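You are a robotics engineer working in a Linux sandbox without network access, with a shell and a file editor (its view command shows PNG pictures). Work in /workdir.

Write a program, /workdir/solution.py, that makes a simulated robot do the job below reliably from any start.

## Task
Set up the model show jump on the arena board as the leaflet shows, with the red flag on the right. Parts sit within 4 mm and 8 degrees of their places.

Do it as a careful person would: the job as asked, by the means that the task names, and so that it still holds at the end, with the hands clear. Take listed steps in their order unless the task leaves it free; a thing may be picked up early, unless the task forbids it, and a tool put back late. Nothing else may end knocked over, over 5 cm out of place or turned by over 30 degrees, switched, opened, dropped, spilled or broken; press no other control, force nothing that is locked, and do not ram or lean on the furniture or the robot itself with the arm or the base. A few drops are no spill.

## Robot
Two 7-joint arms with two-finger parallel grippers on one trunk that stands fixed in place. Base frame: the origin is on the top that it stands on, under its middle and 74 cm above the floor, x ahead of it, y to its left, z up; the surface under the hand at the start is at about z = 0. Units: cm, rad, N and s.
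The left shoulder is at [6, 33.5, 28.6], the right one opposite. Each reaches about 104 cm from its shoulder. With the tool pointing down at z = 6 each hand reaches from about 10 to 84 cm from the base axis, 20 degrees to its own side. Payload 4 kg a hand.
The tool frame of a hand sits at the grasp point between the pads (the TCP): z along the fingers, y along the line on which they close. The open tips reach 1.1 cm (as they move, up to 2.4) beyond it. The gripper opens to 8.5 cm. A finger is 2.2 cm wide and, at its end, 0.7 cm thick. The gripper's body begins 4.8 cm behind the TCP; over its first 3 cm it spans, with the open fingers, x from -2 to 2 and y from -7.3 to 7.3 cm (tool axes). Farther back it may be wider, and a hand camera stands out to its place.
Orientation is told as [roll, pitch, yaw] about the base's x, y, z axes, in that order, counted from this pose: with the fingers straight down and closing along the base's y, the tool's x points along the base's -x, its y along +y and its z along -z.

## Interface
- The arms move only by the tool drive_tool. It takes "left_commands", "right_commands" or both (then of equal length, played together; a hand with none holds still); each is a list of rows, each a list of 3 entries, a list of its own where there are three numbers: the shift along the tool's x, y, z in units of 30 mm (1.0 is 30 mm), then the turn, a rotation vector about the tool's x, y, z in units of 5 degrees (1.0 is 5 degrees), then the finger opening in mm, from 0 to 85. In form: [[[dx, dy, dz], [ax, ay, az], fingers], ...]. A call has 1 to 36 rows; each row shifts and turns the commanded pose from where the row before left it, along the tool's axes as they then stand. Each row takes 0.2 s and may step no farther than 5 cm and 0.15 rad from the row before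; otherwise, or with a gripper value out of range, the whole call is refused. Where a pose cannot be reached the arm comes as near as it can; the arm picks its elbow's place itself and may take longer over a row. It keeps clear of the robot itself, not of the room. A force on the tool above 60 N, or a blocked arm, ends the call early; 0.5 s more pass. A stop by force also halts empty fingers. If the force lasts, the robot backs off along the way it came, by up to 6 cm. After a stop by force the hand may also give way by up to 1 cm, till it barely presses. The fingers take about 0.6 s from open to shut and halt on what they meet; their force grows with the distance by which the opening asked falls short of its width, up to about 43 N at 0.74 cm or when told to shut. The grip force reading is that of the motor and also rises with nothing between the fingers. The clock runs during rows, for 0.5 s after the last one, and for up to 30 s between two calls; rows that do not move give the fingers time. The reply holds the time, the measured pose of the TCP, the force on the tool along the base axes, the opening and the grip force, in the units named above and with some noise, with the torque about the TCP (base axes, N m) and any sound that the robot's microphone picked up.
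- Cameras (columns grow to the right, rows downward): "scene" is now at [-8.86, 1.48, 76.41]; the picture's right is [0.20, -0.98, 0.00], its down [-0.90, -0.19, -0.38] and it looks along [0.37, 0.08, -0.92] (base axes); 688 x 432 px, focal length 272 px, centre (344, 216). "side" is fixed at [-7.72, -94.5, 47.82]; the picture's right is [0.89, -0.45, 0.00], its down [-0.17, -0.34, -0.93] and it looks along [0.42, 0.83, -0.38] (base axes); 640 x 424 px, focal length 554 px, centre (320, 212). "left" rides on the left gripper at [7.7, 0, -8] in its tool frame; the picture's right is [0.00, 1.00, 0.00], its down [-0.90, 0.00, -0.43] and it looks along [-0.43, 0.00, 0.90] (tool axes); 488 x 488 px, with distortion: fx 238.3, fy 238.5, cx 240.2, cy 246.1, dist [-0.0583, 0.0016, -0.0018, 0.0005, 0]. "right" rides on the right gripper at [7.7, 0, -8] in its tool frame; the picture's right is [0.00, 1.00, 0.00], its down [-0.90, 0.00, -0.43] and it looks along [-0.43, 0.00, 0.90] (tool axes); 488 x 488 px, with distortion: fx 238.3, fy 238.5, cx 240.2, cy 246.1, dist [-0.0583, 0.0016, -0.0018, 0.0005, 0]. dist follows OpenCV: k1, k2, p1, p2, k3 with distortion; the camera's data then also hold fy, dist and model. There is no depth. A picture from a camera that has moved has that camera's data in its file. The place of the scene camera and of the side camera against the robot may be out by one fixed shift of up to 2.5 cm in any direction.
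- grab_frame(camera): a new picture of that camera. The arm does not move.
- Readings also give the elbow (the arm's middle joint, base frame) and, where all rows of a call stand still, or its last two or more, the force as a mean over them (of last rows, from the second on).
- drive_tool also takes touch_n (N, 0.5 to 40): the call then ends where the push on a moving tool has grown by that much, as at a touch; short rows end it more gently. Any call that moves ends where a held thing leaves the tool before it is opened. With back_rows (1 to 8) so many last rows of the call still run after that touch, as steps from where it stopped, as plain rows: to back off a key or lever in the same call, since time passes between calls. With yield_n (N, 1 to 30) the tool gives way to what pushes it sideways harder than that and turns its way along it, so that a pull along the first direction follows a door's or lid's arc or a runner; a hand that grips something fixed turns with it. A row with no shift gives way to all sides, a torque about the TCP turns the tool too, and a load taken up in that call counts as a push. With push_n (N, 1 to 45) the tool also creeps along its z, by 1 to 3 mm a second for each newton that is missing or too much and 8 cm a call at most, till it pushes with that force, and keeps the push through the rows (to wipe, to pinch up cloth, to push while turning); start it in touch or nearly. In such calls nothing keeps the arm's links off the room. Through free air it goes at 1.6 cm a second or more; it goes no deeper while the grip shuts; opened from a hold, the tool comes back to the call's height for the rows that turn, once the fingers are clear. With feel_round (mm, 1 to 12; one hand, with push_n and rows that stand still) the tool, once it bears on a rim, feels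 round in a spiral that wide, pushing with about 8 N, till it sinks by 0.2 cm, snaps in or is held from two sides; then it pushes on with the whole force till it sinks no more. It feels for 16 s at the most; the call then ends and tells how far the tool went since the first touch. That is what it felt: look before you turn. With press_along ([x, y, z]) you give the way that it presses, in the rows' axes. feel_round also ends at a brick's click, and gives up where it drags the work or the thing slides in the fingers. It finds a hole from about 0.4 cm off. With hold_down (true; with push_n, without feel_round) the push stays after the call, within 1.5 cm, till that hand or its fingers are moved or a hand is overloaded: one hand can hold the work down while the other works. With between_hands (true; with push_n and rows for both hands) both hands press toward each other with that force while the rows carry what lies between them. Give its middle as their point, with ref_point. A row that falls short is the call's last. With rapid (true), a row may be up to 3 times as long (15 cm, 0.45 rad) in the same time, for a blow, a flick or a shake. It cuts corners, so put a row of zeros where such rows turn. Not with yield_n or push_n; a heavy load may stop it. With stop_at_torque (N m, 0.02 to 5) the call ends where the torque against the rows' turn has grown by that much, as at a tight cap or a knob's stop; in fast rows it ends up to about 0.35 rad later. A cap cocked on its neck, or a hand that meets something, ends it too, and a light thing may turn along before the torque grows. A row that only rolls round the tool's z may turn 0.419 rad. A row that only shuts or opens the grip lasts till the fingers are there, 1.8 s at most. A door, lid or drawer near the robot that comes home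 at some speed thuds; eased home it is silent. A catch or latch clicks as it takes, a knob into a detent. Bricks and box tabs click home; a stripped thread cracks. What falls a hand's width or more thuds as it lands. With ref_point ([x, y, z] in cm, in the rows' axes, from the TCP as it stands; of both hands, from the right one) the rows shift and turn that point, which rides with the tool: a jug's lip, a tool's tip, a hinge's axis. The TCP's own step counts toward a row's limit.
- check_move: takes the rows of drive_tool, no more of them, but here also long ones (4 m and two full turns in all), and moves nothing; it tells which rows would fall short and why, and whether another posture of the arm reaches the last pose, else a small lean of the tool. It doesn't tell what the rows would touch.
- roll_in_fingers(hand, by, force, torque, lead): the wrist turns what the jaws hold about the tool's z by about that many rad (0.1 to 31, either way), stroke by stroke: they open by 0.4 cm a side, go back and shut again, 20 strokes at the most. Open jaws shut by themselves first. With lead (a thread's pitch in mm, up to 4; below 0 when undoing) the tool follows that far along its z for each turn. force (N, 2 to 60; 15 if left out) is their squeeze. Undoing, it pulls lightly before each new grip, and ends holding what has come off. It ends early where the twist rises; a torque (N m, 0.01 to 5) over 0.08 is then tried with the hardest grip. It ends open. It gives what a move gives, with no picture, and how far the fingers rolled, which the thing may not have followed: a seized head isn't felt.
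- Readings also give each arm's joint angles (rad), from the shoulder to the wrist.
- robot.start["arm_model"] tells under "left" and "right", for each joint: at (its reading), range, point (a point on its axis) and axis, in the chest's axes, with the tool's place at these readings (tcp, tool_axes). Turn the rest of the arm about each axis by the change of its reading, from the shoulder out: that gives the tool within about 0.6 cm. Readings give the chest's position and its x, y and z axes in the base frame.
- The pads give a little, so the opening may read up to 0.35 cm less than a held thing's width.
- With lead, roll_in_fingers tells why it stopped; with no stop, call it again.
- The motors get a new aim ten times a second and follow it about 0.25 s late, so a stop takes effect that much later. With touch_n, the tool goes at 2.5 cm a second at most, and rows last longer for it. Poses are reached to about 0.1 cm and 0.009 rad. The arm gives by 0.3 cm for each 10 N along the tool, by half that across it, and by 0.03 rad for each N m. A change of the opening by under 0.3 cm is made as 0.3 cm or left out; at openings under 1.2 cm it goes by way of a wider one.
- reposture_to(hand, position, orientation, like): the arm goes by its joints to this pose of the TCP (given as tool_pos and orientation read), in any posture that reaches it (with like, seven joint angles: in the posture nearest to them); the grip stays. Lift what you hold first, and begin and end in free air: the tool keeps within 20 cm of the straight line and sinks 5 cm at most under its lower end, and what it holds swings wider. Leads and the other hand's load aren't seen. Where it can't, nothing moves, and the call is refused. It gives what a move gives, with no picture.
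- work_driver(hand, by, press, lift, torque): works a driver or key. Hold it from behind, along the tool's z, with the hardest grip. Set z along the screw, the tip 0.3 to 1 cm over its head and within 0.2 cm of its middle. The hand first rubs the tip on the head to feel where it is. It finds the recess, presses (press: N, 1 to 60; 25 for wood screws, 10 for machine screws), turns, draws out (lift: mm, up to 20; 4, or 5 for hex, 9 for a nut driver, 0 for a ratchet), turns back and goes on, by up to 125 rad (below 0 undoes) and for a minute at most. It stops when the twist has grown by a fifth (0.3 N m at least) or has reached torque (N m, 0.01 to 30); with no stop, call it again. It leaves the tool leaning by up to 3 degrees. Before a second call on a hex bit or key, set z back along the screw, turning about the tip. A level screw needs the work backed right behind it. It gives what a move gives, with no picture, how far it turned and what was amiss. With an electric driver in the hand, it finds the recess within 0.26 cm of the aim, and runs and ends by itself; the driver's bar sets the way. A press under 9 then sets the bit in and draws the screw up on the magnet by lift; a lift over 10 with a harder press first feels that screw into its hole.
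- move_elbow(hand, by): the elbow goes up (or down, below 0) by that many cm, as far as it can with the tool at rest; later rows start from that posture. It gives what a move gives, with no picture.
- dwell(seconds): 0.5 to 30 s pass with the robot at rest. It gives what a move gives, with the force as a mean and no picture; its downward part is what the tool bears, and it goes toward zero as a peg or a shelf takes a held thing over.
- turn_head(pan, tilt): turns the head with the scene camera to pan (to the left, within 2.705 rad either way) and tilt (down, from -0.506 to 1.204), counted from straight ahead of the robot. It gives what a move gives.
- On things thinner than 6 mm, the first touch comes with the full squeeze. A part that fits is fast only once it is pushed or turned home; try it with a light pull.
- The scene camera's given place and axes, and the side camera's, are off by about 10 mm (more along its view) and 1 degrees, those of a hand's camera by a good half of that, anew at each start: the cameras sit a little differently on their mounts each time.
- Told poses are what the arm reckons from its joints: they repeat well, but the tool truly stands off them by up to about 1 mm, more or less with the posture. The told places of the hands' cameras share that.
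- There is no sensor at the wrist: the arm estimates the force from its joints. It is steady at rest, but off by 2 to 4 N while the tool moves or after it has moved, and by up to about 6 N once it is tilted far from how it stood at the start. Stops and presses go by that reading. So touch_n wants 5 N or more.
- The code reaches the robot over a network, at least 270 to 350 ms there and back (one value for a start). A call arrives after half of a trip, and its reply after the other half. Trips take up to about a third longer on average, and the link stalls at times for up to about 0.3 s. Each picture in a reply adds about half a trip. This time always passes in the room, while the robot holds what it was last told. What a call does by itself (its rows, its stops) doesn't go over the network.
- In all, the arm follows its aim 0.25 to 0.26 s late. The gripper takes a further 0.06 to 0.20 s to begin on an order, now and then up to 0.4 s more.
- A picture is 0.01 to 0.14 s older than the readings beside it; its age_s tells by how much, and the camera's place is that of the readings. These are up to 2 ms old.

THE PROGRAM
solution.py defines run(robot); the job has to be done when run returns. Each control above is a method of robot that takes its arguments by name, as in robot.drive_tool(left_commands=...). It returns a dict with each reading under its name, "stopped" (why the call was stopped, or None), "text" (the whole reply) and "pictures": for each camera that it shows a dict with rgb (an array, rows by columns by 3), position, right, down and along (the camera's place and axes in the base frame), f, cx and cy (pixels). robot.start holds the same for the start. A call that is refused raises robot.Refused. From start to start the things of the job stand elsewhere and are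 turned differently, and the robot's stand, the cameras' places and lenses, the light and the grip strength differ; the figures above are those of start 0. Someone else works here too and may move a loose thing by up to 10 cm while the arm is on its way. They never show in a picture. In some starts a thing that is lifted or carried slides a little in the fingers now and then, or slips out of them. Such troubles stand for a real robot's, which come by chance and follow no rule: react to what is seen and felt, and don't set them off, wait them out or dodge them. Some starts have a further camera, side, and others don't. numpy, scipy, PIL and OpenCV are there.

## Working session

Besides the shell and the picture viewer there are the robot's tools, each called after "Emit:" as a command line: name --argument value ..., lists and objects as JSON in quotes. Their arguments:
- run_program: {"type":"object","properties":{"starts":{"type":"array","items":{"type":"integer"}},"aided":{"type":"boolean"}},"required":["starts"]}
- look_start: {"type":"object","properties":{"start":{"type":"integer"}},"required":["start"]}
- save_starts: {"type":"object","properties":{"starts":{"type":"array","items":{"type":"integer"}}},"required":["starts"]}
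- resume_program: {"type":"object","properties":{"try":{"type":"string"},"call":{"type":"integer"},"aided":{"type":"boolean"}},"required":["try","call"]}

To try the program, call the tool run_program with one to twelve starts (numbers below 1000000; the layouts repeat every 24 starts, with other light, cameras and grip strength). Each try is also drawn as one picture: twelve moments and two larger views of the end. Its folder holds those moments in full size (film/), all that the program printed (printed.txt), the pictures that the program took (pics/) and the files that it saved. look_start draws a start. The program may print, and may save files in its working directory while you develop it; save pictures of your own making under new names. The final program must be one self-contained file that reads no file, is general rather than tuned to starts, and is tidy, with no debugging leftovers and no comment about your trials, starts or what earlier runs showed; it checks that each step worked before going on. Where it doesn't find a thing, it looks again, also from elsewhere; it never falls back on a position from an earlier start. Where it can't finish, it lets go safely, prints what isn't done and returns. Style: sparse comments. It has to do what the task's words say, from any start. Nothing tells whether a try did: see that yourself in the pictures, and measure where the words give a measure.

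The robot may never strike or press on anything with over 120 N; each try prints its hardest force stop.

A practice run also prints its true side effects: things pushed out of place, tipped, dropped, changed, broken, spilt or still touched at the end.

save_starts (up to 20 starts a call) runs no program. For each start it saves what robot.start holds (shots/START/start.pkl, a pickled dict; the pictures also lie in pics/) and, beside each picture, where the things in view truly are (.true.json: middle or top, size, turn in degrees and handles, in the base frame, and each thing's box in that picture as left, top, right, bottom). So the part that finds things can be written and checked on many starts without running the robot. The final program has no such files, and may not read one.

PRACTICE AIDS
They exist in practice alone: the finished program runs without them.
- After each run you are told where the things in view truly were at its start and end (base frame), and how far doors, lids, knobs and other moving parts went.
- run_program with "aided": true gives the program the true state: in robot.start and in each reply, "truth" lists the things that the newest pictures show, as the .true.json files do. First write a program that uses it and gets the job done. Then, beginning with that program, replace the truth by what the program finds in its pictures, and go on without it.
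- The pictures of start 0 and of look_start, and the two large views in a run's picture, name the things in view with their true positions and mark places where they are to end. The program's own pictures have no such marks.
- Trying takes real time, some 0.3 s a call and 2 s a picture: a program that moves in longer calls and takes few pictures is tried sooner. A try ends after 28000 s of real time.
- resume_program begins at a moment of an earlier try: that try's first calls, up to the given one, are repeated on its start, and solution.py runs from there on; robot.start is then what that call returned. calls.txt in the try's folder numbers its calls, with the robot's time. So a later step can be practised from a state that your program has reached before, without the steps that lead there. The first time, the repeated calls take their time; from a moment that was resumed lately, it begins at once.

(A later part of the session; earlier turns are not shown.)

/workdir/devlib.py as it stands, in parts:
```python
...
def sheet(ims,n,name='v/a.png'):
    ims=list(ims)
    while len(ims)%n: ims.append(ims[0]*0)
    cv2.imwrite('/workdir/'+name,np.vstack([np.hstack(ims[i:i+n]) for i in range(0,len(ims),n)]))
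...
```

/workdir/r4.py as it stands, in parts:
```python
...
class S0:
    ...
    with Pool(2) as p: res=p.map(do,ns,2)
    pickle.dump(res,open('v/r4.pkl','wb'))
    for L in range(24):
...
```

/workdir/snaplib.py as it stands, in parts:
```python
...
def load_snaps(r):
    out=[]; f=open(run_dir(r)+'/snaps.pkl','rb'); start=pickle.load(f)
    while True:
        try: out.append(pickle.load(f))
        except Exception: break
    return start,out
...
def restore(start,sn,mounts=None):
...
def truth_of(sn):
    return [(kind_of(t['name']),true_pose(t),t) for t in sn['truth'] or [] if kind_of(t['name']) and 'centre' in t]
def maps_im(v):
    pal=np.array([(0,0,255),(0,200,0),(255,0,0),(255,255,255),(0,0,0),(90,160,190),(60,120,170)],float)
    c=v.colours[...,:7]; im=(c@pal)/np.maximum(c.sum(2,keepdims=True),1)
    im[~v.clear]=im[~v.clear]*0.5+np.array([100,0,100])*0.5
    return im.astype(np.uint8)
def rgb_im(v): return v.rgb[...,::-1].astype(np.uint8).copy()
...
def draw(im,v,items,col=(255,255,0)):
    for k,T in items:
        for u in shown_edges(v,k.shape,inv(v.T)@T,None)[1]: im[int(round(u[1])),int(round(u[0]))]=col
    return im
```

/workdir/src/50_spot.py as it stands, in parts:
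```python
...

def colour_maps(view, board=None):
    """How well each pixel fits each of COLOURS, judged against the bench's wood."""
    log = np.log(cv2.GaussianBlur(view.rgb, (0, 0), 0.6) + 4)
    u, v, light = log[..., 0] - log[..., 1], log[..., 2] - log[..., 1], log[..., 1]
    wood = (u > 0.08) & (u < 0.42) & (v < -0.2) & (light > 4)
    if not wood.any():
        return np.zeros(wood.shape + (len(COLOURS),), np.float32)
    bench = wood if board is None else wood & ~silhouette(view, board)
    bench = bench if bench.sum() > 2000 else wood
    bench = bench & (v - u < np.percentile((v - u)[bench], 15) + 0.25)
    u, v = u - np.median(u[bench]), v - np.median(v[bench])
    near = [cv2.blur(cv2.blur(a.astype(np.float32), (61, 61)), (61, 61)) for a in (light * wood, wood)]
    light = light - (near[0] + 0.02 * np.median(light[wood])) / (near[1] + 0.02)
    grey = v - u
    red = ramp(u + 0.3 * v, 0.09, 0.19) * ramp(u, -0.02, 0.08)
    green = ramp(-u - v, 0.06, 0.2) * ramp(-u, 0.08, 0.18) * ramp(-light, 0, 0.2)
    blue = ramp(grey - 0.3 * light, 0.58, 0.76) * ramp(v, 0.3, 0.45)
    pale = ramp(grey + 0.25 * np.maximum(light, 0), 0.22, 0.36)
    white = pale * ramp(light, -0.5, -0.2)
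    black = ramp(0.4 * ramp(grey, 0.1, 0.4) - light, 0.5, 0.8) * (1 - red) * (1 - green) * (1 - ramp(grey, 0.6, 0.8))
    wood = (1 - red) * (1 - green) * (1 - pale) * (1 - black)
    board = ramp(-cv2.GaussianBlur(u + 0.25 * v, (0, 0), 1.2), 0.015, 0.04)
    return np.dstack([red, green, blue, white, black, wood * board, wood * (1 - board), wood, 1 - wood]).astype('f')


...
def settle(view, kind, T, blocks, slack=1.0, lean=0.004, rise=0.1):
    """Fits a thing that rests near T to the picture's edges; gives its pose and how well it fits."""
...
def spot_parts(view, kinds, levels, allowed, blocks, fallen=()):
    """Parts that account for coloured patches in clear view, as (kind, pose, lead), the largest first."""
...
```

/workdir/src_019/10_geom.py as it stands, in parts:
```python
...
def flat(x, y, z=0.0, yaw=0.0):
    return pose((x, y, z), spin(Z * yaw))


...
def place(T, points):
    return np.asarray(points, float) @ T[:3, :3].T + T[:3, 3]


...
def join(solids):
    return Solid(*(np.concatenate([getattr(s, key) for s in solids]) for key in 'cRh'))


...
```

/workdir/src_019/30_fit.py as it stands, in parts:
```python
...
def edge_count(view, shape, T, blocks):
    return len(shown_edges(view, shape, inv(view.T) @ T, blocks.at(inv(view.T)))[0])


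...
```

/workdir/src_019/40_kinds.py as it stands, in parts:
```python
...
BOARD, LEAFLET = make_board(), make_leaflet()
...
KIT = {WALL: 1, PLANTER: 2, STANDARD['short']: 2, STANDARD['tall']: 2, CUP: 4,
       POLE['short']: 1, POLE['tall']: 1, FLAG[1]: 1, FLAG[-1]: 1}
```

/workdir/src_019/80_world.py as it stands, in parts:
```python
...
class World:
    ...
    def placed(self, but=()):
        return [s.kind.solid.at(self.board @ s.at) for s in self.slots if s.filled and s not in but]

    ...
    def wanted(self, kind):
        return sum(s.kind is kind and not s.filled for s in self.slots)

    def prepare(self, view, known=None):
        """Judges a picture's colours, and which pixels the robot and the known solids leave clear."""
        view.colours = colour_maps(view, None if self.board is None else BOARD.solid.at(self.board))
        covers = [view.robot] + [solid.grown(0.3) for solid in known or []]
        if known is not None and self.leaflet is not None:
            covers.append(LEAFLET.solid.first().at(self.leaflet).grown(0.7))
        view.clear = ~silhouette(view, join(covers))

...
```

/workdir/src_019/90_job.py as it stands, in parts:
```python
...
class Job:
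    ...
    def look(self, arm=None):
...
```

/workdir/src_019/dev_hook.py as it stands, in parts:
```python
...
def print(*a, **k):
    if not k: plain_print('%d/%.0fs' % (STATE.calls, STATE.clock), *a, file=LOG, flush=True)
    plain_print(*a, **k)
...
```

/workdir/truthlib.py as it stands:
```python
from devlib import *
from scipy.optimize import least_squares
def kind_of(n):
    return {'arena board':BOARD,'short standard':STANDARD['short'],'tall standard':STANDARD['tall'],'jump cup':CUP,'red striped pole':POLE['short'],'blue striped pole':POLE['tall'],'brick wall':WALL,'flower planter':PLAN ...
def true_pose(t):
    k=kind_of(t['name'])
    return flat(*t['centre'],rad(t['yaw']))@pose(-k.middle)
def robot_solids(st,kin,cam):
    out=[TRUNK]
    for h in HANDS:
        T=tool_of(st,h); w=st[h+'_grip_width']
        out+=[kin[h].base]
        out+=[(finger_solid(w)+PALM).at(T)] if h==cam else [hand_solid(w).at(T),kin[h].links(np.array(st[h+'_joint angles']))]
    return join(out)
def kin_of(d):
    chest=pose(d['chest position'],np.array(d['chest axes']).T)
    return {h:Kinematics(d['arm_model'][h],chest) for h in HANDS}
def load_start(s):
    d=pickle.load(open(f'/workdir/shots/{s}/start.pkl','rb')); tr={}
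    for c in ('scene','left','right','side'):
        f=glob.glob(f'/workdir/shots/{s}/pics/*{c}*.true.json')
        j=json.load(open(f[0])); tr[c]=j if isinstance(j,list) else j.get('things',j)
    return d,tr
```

View /workdir/v/a.png

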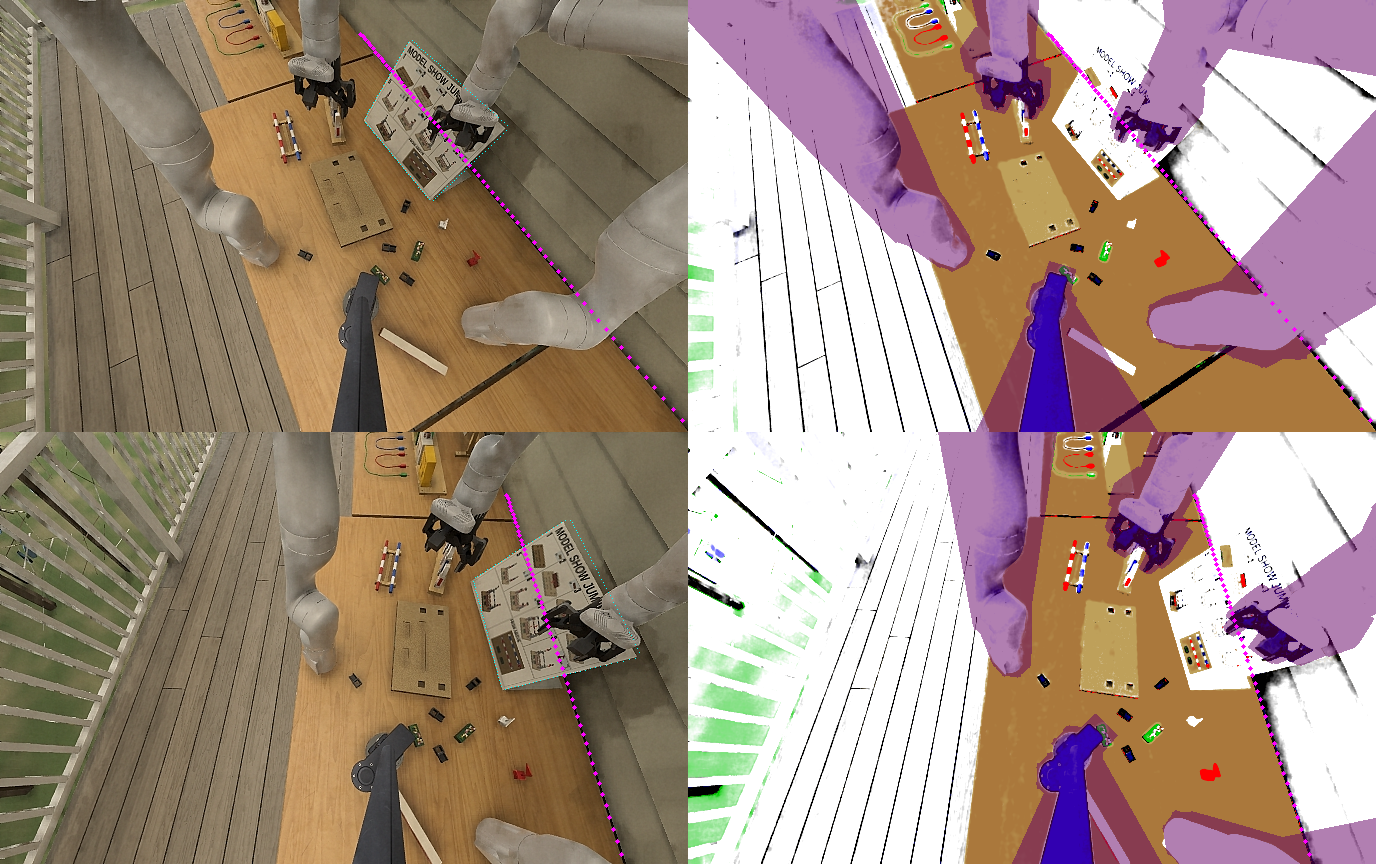

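```bash
cd /workdir; for f in b2.py g1.py k5.py rp.py fk.sh; do echo "== $f"; head -30 $f; done
```

```text
== b2.py
"""see_board scores: true prior against displaced priors"""
from snaplib import *
from multiprocessing import Pool
def do(d):
    start,sn=load_snaps(d); out=[]; rng=np.random.default_rng(0)
    for i,s in enumerate(sn):
        if s['cam']=='scene' or s['where'][-1]!='sight_slot' or rng.random()<0.5: continue
        job,arm,v=restore(start,s); w=job.world
        goal=min((x for x in w.slots if not x.filled and x.kind is arm.load.kind),key=lambda x:np.linalg.norm((w.board@x.at-arm.tool@arm.hold)[:2,3]))
        v.robot+=goal.kind.solid.at(arm.tool@arm.hold).grown(0.15); focus=goal.at[:3,3]+goal.entry*Z
        marks,blocks=w.landmarks(focus),join([v.robot]+[t.solid for t in w.loose])
        T,score=settle(v,marks,w.board,blocks,0.3)
        n=len(shown_edges(v,marks.shape,inv(v.T)@T,blocks.at(inv(v.T)))[0])
        tb=[t[1] for t in truth_of(s) if t[0] is BOARD]
        err=place(T,focus)-place(w.board,focus)
        wrong=[]
        for k in range(2):
            B=shifted(w.board,spin(Z*rng.uniform(0,6.3))@X*rng.uniform(2,10)); wrong.append(settle(v,marks,B,blocks,0.3)[1])
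        out.append((d[5:],i,goal.kind.name,score,n,*err,np.degrees(angle(T,w.board)),*wrong))
    return out
if __name__=='__main__':
    ds=sorted(glob.glob('runs/028_*')+glob.glob('runs/030_*'))
    with Pool(2) as p: res=[x for r in p.map(do,ds,1) for x in r]
    pickle.dump(res,open('v/b2.pkl','wb'))
    a=np.array([r[3:] for r in res]); print(len(a))
    print('score pct',np.percentile(a[:,0],[0,1,5,25,50]),'count pct',np.percentile(a[:,1],[0,1,5,25,50]))
    print('wrong pct',np.percentile(a[:,-2:],[50,90,99,100]),'move pct',np.percentile(np.hypot(a[:,2],a[:,3]),[50,90,99,100]))
    for r in sorted(res,key=lambda r:r[3])[:12]+sorted(res,key=lambda r:r[4])[:8]+sorted(res,key=lambda r:-np.hypot(r[5],r[6]))[:8]: print(r[:3],np.round(r[3:],2))
== g1.py
"""route planner: old against new on hard pairs of postures"""
from fake import *
import re
old=open('/workdir/src_018/60_motion.py').read(); old=old[old.index('    def route('):old.index('class Arm:')]
ns=dict(globals()); exec('class Old:\n'+old,ns); Space.old_route=ns['Old'].route
def trial(n):
    rng=np.random.default_rng(n); f,job=make(n); w=job.world; job.busy=job.arms[0]
    for a in job.arms: job.park(a)
    res=[]
    for arm in job.arms:
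        space=job.space(arm,high=True); rest=next(space.postures(arm.rest.T[None]))[0][0]; k=0
        for _ in range(400):
            az=rng.choice([-1,1])*rng.uniform(1.5,3.0); p=arm.kin.shoulder*[1,1,0]+rng.uniform(20,60)*np.array([np.cos(az),np.sin(az),0])
            if not w.on_bench(p): continue
            T=vantage(p,rng.uniform(0,6.3),rng.choice(rad([0,20,-20,35])),32); hand=hand_solid(8.5).at(T)
            if stretch(arm.kin,T)>1 or lowest(hand)<20 or hand.gap(space.things,3)<3 or hand.gap(space.column,1)<1: continue
            c=next(space.postures(T[None]),None)
            if c is None or abs(c[0][0,0])<1.5: continue
            q=c[0][0]; row=[q[0]]
            for r in (space.old_route,space.route):
                for args in ((rest,arm.rest.T,q,T),(q,T,rest,arm.rest.T)):
                    t=time.process_time(); way=r(*args,hand_solid(8.5),4.5,*([[]] if r==space.route else [])); row+=[(len(way[3]) if len(way)==4 else sum(map(len,way[1]))) if way else 0,time.process_time()-t]
            res.append(row); k+=1
            if k==2: break
    for r in res: print(n,'q1 %.1f  old %d (%.1fs) %d (%.1fs)   new %d (%.1fs) %d (%.1fs)'%tuple(r),flush=True)
for n in map(int,sys.argv[1:]): trial(n)
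== k5.py
from rp import *
for d,ref,idx,sni in (('029_start1011','030_start1011',-1,10),('029_start1023','030_start1023',-1,100)):
    start,sn=load_snaps('runs/'+ref); C=cam_in_tool(sn); job,_,_=restore(start,sn[sni]); arm=job.arms[1]
    v=raw_view(pics_of(d)[idx],np.eye(4)); T=v.told@inv(C); print(d,pics_of(d)[idx][-14:],T[:3,3].round(1),T[:3,2].round(2),'shoulder',arm.kin.shoulder,arm.kin.range.round(2).tolist())
    left=job.arms[0]; left.tool=left.rest.T; left.q=left.kin.solve(left.rest.T,0)[0][0]; left.width=8.5; arm.load=None; arm.width=8.5
    space=job.space(arm,high=True)
    q,room=arm.kin.solve(np.tile(T,(5,1,1)),SWINGS)
    for qq,r in zip(q,room):
        goal=next(space.postures(arm.rest.T[None]))[0][0]
        way=space.route(qq,T,goal,arm.rest.T,hand_solid(8.5),4.5,[])
        print('  q',qq.round(2),'room %.2f'%r,'gap %.1f'%space.arm_gap(qq[None]),'way',bool(way),'goal',goal.round(2))
    print('  postures',[(p[0].round(2).tolist(),round(c,2)) for p,c in space.postures(T[None])])
== rp.py
"""replay of in-hand perception from an unlogged run, with mounts from a logged run of the same start"""
from snaplib import *
import os
def pics_of(d):
    fs=[f for f in glob.glob('/workdir/runs/%s/pics/*.png'%d) if not os.path.basename(f).startswith('000')]
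    return sorted(fs,key=lambda f:int(os.path.basename(f).split('_')[0]))
CAM=None
def raw_view(f,mount):
    j=json.load(open(f[:-3]+'json')); j['rgb']=cv2.imread(f)[...,::-1]; return View(j,mount)
def cam_in_tool(sn):
    for s in sn:
        if s['cam']!='scene':
            p=dict(s['pic']); p['rgb']=np.zeros((4,4,3)); return inv(s['arms'][s['cam']]['tool'])@View(p).told
def sequence(d,ref,look,grip,rest,width,filled):
    start,sn=load_snaps('/workdir/runs/'+ref); C=cam_in_tool(sn); fs=pics_of(d)
    job,_,_=restore(start,sn[-1]); w=job.world; w.loose=[]
    for i,s in enumerate(w.slots): s.filled=i<filled
    arm=job.arms['right' in fs[look]]
    def get(i,wd):
        v=raw_view(fs[i],arm.mount); arm.tool=v.told@inv(C); arm.width=wd; v.tool=arm.tool; v.slop=0
        v.robot=(finger_solid(wd).grown(0.2)+PALM).at(arm.tool); return v
    v=get(look,5.8); w.prepare(v,[])
    found=spot_parts(v,[CUP],w.levels,lambda p:np.ones(p.shape[:-1],bool),v.robot,set())
    kind,T,lead=min(found,key=lambda f:np.linalg.norm(v.project(f[1][:3,3])-(240,220)))
    T=w.grounded(kind,T,v.eye)
    v=get(grip,width); hold=inv(arm.tool)@T; hold=shifted(hold,-place(hold,CUP.middle)[1]*Y)
    return job,arm,get,v,hold
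def tell(h,h0): return '%s %s'%((place(h,CUP.middle)-place(h0,CUP.middle)).round(2),np.degrees(rotvec(h[:3,:3]@h0[:3,:3].T)).round(1))
if __name__=='__main__':
    ims=[]
== fk.sh
export OMP_NUM_THREADS=1 OPENBLAS_NUM_THREADS=1; (timeout 570 python fake.py 0 1 2 3 4 5 6 7 8 9 10 11 > v/f1.txt 2>&1 &  timeout 570 python fake.py 12 13 14 15 16 17 18 19 20 21 22 23 > v/f2.txt 2>&1; wait); cat v/f1.txt v/f2.txt
```

```bash
cd /workdir && cat src/60_motion.py
```

```text
# ---------------------------------------------------------------- moving an arm

SWINGS = np.array([0, 0.4, -0.4, 0.8, -0.8])
FOLDED = np.array([-0.35, 0, 2.1, 0, 1.7])
OVER_LOW_PARTS, OVER_ALL_PARTS = 8.0, 19.0


def line(A, B, step):
    count = int(max(1, np.ceil(apart(A, B) / step), np.ceil(angle(A, B) / 0.12)))
    return [between(A, B, (i + 1) / count) for i in range(count)]


def swept(solid, poses):
    return join([solid.at(T) for T in poses])


class Space:
    """What an arm keeps clear of: the things on the bench, fixtures with their margins, and on its way a floor."""

    def __init__(self, kin, things, fixtures, floor):
        self.kin, self.things, self.fixtures, self.floor = kin, things, fixtures, floor
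        self.column = fixtures + kin.base.grown(0.8)

    def arm_gap(self, q):
        """The least room that the links have at rows of joint angles, beyond what they should."""
        ends, t = self.kin.bones(q), np.linspace(0, 1, 10)[:, None]
        points = ends[:, :-1, None] * (1 - t) + ends[:, 1:, None] * t
        radii = np.broadcast_to(LINK_RADII[:, None], points.shape[:-1]).ravel()
        tools = self.kin.chain(q)[0]
        upper_arm = (points[:, 0] - tools[:, None, :3, 3]) @ tools[:, :3, :3]
        points = points.reshape(-1, 3)
        return min((self.fixtures.distance(points) - radii).min(), (self.things.distance(points) - radii).min() - 2,
                   (points[:, 2] - radii).min() - 3, HAND_BODY.distance(upper_arm.reshape(-1, 3)).min() - LINK_RADII[0] - 1)

    def arm_fits(self, q, room, slack=0.0):
        return self.kin.room(q).min() >= room and self.arm_gap(q) >= slack

    def postures(self, poses):
        """Joint angles that reach all the poses, for each swing of the elbow that does; the best first."""
        q, room = self.kin.solve(np.tile(poses, (len(SWINGS), 1, 1)), np.repeat(SWINGS, len(poses)))
        q, room = q.reshape(len(SWINGS), -1, 7), room.reshape(len(SWINGS), -1).min(1)
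        costs = 0.5 * np.abs(SWINGS) + 4 * np.maximum(0.4 - room, 0) + 5 * np.maximum(np.abs(q[:, 0, 0]) - 2.1, 0)
        for i in np.argsort(costs):
            if room[i] > 0.12 and np.ptp(q[i], axis=0).max() < 1.6 and self.arm_fits(q[i], 0.12):
                yield q[i], costs[i]

    def joint_line(self, a, b, step):
        tools = self.kin.chain(np.linspace(a, b, 9))[0]
        count = max(max(apart(A, B) / step, angle(A, B) / 0.125) for A, B in zip(tools, tools[1:]))
        return np.linspace(a, b, 2 + int(max(8 * count, np.abs(b - a).max() / 0.14)))[1:]

    def detour(self, ups, downs, clear, trail):
        """Grows ways from both ends, through random and earlier postures, till two meet; gives their ends and the stops."""
        along, fold, spread = CHANCE.uniform([0, -0.5, 0.05], [1, 2, 0.6], (900, 3)).T[..., None]
        stops = ups[0].q + along * (downs[0].q - ups[0].q)
        stops[:, 1:6] += np.clip(fold, 0, 1) * (FOLDED - stops[:, 1:6])
        stops += CHANCE.normal(0, spread * [1, 0.7, 1, 0.7, 1, 0.7, 2])
        trees = [[(end, [end.q]) for end in ends] for ends in (ups, downs)]
        for stop in filter(lambda stop: clear(stop, stop), [*stops[:60], *trail[::-1], *stops[60:]]):
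            tries = [sorted(tree, key=lambda way: np.linalg.norm(way[1][-1] - stop))[:2] + tree[-1:] for tree in trees]
            ways = [first(way for way in some if clear(way[1][-1], stop)) for some in tries]
            if all(ways):
                return ways[0][0], ways[1][0], ways[0][1] + [stop] + ways[1][1][::-1]
            for tree, way in zip(trees, ways):
                tree += [(way[0], way[1] + [stop])] if way else []

    def route(self, q, start, q_goal, goal, solid, step, trail):
        """A way in three parts: poses up, legs of joint angles across, and poses down.

        An arm that is too stretched to rise above the floor climbs on its way.
        """
        slack = min(0, solid.at(start).gap(self.column, 0), self.arm_gap(q[None])) - 0.1
        steepest = max(-0.7, start[2, 2], goal[2, 2]) + 0.1

        def rise(q, T, height, beside, above=2):
            lift = height - lowest(solid.at(T))
            poses = line(T, shifted(T, lift * Z), step) if lift > 0.3 else []
            if poses:
                rows, hands = self.kin.follow(q, poses), swept(solid, poses)
                if hands.gap(self.column, 0) < slack or hands.gap(self.things, 1) < beside or not self.arm_fits(rows, 0.03, slack):
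                    return None
                q, T = rows[-1], poses[-1]
            return SimpleNamespace(poses=poses, q=q, T=T) if solid.at(T).gap(self.things, 2) >= above else None

        def clear(a, b):
            rows = self.joint_line(a, b, step)
            tools = self.kin.chain(rows)[0]
            if tools[:, 2, 2].max() > steepest or not self.arm_fits(rows, 0.03, slack):
                return False
            hands = swept(solid, tools)
            lows = hands.corners()[..., 2].reshape(len(tools), -1).min(1)
            slope = lowest(solid.at(ups[0].T)) + 0.3 * np.linalg.norm((tools - ups[0].T)[:, :3, 3], axis=1)
            return (lows > np.minimum(self.floor, slope)).all() and hands.gap(self.things, 2) >= 2 and hands.gap(self.column, 0) >= slack

        levels = [(rise(q, start, h, -np.inf), rise(q_goal, goal, h, 0.5)) for h in np.arange(self.floor + 1, 36, 3)]
        ups, downs = ([end for end in ends if end] for ends in zip(*levels))
        ups = ups or [first(rise(q, start, h, -np.inf, -np.inf) for h in np.arange(35, -9, -1.5))]
        way = first((up, down, [up.q, down.q]) for up, down in levels if up and down and clear(up.q, down.q))
        way = way or downs and self.detour(ups, downs, clear, trail)
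        if way:
            up, down, stops = way
            return up.poses, [self.joint_line(a, b, step) for a, b in zip(stops, stops[1:])], down.poses[::-1] + [goal]


class Arm:
    """One arm: what it was last told, what it reads and what it holds."""

    def __init__(self, robot, name):
        start = robot.start
        self.robot, self.name = robot, name
        self.kin = Kinematics(start['arm_model'][name], pose(start['chest position'], np.array(start['chest axes']).T))
        self.read(start)
        self.aim, self.opening, self.mount = self.tool, min(self.width, 8.5), np.eye(4)
        self.load = self.hold = self.rest = self.bound_for = None
        self.bumps, self.trail = 0, []

    def read(self, reply):
        R = Rotation.from_euler('xyz', reply[self.name + '_orientation']).as_matrix() @ DOWN
        self.tool = pose(reply[self.name + '_tool_pos'], R)
        self.q = np.array(reply[self.name + '_joint angles'])
        self.width = reply[self.name + '_grip_width']
        self.force = np.array(reply[self.name + '_contact_force'])

    def body(self):
        return join([self.kin.base, self.kin.links(self.q), hand_solid(self.width).at(self.tool)])

    def carried(self):
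        hand = hand_solid(self.width)
        return hand + self.load.kind.solid.at(self.hold) if self.load else hand

    def call(self, control, may_stop=False, **arguments):
        try:
            reply = getattr(self.robot, control)(**arguments)
        except self.robot.Refused as refusal:
            raise Trouble(f'{control} was refused: {refusal}')
        self.read(reply)
        if reply['stopped']:
            self.aim = pose(self.tool[:3, 3], self.aim[:3, :3])
        astray = apart(self.aim, self.tool) > 0.25 or angle(self.aim, self.tool) > rad(0.8)
        self.aim = between(self.aim, self.tool, 1.0 if astray else 0.3)
        if self.load and self.width < self.opening + 0.25:
            raise Trouble(f'the {self.load.kind.name} slipped out of the fingers')
        if reply['stopped'] and not may_stop:
            self.bumps += 1
            raise (Trouble if self.bumps < 3 else Halt)(f"the {self.name} arm {reply['stopped']}")
        return bool(reply['stopped'])

    def drive(self, poses, **options):
        """Runs rows through the poses; tells whether a touch ended them."""
        for i in range(0, len(poses), 36):
            batch = poses[i:i + 36]
            steps = [inv(A) @ B for A, B in zip([self.aim] + batch, batch)]
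            rows = [[(S[:3, 3] / 3).tolist(), (rotvec(S[:3, :3]) / rad(5)).tolist(), float(10 * self.opening)] for S in steps]
            self.aim = batch[-1]
            if self.call('drive_tool', bool(options), **{self.name + '_commands': rows}, **options):
                return True
            if not options and (apart(self.tool, batch[-1]) > 1 or angle(self.tool, batch[-1]) > rad(4)):
                raise Trouble(f'the {self.name} arm fell short')
        return False

    def move(self, T, step=3.0, **options):
        return self.drive(line(self.aim, T, step), **options)

    def set_fingers(self, opening):
        self.opening = float(np.clip(opening, 0, 8.5))
        self.drive([self.aim] * 3)

    def reposture(self, like):
        self.aim = T = self.kin.chain(like[None])[0][0]
        turn = Rotation.from_matrix(T[:3, :3] @ DOWN).as_euler('xyz')
        self.call('reposture_to', hand=self.name, position=T[:3, 3].tolist(), orientation=turn.tolist(), like=like.tolist())

    def travel(self, goal, space, onward=()):
        """Goes to a pose by a clear way, arriving in a posture that can go on to the onward poses."""
        solid, step = self.carried(), 3.2 if self.load else 4.5
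        self.bound_for = onward[0] if onward else goal
        for q, _ in itertools.islice(space.postures(np.array([goal, *onward])), 2):
            way = space.route(self.q, self.aim, q[0], goal, solid, step, self.trail)
            if way:
                break
        else:
            raise Trouble(f'no clear way for the {self.name} arm')
        up, legs, down = way
        stops = [q for leg in legs for q in leg[::-6][::-1]]
        self.trail = self.trail[-60:] + [legs[0][0], *stops]
        poses = up + up[-1:] + list(self.kin.chain(np.vstack(legs))[0]) + down
        ahead = [T for A, B in zip([goal, *onward], onward) for T in line(A, B, 3)]
        tracked = self.kin.follow(self.q, poses + ahead)
        slack = min(0, space.arm_gap(self.q[None])) - 0.1
        room = min(0.1, self.kin.room(self.q[None])[0] - 0.03)
        if abs(tracked[-1, 2]) < 1.1 and space.arm_fits(tracked, room, slack):
            self.drive(poses)
            return
        self.drive(up)
        for q in stops:
            self.reposture(q)
        self.drive(down)
```

```bash
cd /workdir && export OMP_NUM_THREADS=1 && cat > r7.py <<'E'
from r4 import *
res=pickle.load(open('v/r4.pkl','rb')); out=[]
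rng=np.random.default_rng(0)
for r in res:
    st,tr=load_start(r['n']); job=Job(S0(st)); v=job.look(); job.world.prepare(v)
    wrong=r['L']@flat(*rng.choice([-1,1],2)*rng.uniform(4,12,2),0,rng.uniform(-.4,.4))
    out.append((r['n'],settle(v,LEAFLET,r['L'],v.robot,1.0)[1],settle(v,LEAFLET,settle(v,LEAFLET,wrong,v.robot,2.5)[0],v.robot,1.0)[1],edge_count(v,LEAFLET.shape,r['L'],v.robot)))
a=np.array(out); print(np.percentile(a[:,1:],[0,1,5,25,50,75,95,100],axis=0).round(2)); print(a[np.argsort(a[:,1])[:8]].round(2))
E
python r7.py
cat > s1.py <<'E'
"""spotting with the old and the new bench colour"""
from snaplib import *
import snaplib, inspect as I
from multiprocessing import Pool
G=World.prepare.__globals__; new=G['colour_maps']; src=I.getsource(new)
ns=dict(G); exec(src.replace("    bench = bench & (v - u < np.percentile((v - u)[bench], 15) + 0.25)\n",""),ns); old=ns['colour_maps']
def do(d):
    start,sn=load_snaps(d); out=[]; rng=np.random.default_rng(1)
    idx=[i for i,s in enumerate(sn) if s['cam']!='scene' and s['board'] is not None and s['leaflet'] is not None and not s['arms'][s['cam']]['load'] and i>9]
    for i in idx[:3]+list(rng.choice(idx,min(len(idx),6),replace=False)) if idx else []:
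        s=sn[i]; row=[]
        for f in (old,new):
            G['colour_maps']=f; job,arm,v=restore(start,s); w=job.world; w.prepare(v,w.placed())
            found=spot_parts(v,[k for k in KIT if w.wanted(k)],w.levels,w.on_bench,join([v.robot]+w.placed()))
            tr=truth_of(s); good=sum(any(k is kk and np.linalg.norm((place(T,k.middle)-place(TT,k.middle))[:2])<1 for kk,TT,_ in tr) for k,T,_ in found)
            row+=[good,len(found)-good]
        out.append((d[5:],i,*row))
    return out
if __name__=='__main__':
    with Pool(2) as p: res=[x for r in p.map(do,sorted(glob.glob('runs/031_*')),1) for x in r]
    print(len(res),np.array([r[2:] for r in res]).sum(0)); print([r for r in res if r[2:4]!=r[4:]])
E
time python s1.py
```

```text
[[  0.5    0.12  66.  ]
 [  0.52   0.14  70.  ]
 [  0.6    0.17  84.55]
 [  0.76   0.25 101.  ]
 [  0.85   0.31 109.  ]
 [  0.98   0.38 119.25]
 [  1.     0.46 128.  ]
 [  1.     0.55 144.  ]]
[[290.     0.5    0.26  92.  ]
 [ 65.     0.51   0.3  108.  ]
 [ 53.     0.54   0.34 114.  ]
 [231.     0.56   0.21 121.  ]
 [ 33.     0.57   0.43 123.  ]
 [ 58.     0.57   0.42 103.  ]
 [ 29.     0.57   0.39 120.  ]
 [418.     0.6    0.39 118.  ]]
99 [242  18 238  21]
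[('031_start1106', 12, 5, 0, 5, 1), ('031_start1106', np.int64(12), 5, 0, 5, 1), ('031_start1110', np.int64(118), 0, 0, 1, 0), ('031_start1117', 10, 4, 3, 4, 4), ('031_start1118', 11, 4, 2, 3, 3), ('031_start1118', 12, 6, 1, 5, 1), ('031_start1119', 11, 5, 0, 4, 0), ('031_start1119', 12, 3, 0, 2, 0), ('031_start1119', np.int64(12), 3, 0, 2, 0), ('031_start1120', 10, 4, 3, 4, 2)]
real	2m45.134s
user	5m11.900s
sys	0m1.201s
```

```bash
cd /workdir && export OMP_NUM_THREADS=1 && cat > s2.py <<'E'
from s1 import *
ims=[]
for d,i in ((1119,11),(1119,12),(1118,11),(1118,12),(1106,12),(1117,10)):
    start,sn=load_snaps('runs/031_start%d'%d); s=sn[i]; tr=truth_of(s); res=[]
    for f in (old,new):
        G['colour_maps']=f; job,arm,v=restore(start,s); w=job.world; w.prepare(v,w.placed()); m=maps_im(v)
        found=spot_parts(v,[k for k in KIT if w.wanted(k)],w.levels,w.on_bench,join([v.robot]+w.placed()))
        print(d,i,[(k.name,round(min([np.linalg.norm((place(T,k.middle)-place(TT,k.middle))[:2]) for kk,TT,_ in tr if kk is k],default=99),1)) for k,T,_ in found])
        res.append(m)
    ims+=[draw(rgb_im(v),v,[(k,T) for k,T,_ in found])]+res
sheet(ims[:12],6)
E
python s2.py | sed 's/np.float64//g'; grep -n "def sheet" -A8 truthlib.py
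```

```text
1119 11 [('cup', (0.1)), ('short standard', (0.6)), ('white flag', (0.2)), ('planter', (0.1)), ('cup', (0.2))]
1119 11 [('cup', (0.1)), ('white flag', (0.2)), ('planter', (0.1)), ('cup', (0.2))]
1119 12 [('planter', (0.3)), ('cup', (0.2)), ('white flag', (0.1))]
1119 12 [('cup', (0.2)), ('white flag', (0.1))]
1118 11 [('planter', (0.5)), ('wall', (74.1)), ('tall standard', (1.0)), ('tall standard', (1.6)), ('blue pole', (0.1)), ('red pole', (0.0))]
1118 11 [('planter', (0.5)), ('tall standard', (2.8)), ('wall', (74.1)), ('tall standard', (1.1)), ('blue pole', (0.1)), ('red pole', (0.1))]
1118 12 [('blue pole', (0.1)), ('red pole', (0.1)), ('wall', (0.1)), ('red flag', (51.7)), ('planter', (0.2)), ('cup', (0.0)), ('cup', (0.3))]
1118 12 [('wall', (64.9)), ('red pole', (0.1)), ('wall', (0.1)), ('planter', (0.2)), ('cup', (0.1)), ('cup', (0.4))]
1106 12 [('blue pole', (0.0)), ('tall standard', (0.0)), ('short standard', (0.1)), ('short standard', (0.1)), ('planter', (0.3))]
1106 12 [('blue pole', (0.0)), ('tall standard', (0.0)), ('short standard', (0.3)), ('short standard', (0.1)), ('planter', (0.3)), ('white flag', (1.7))]
1117 10 [('tall standard', (0.7)), ('red pole', (0.5)), ('wall', (1.2)), ('blue pole', (0.8)), ('short standard', (1.1)), ('red flag', (1.2)), ('cup', (0.2))]
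1117 10 [('tall standard', (0.7)), ('red pole', (0.5)), ('wall', (1.2)), ('blue pole', (0.8)), ('short standard', (1.1)), ('red flag', (1.2)), ('cup', (0.2)), ('white flag', (3.3))]
```

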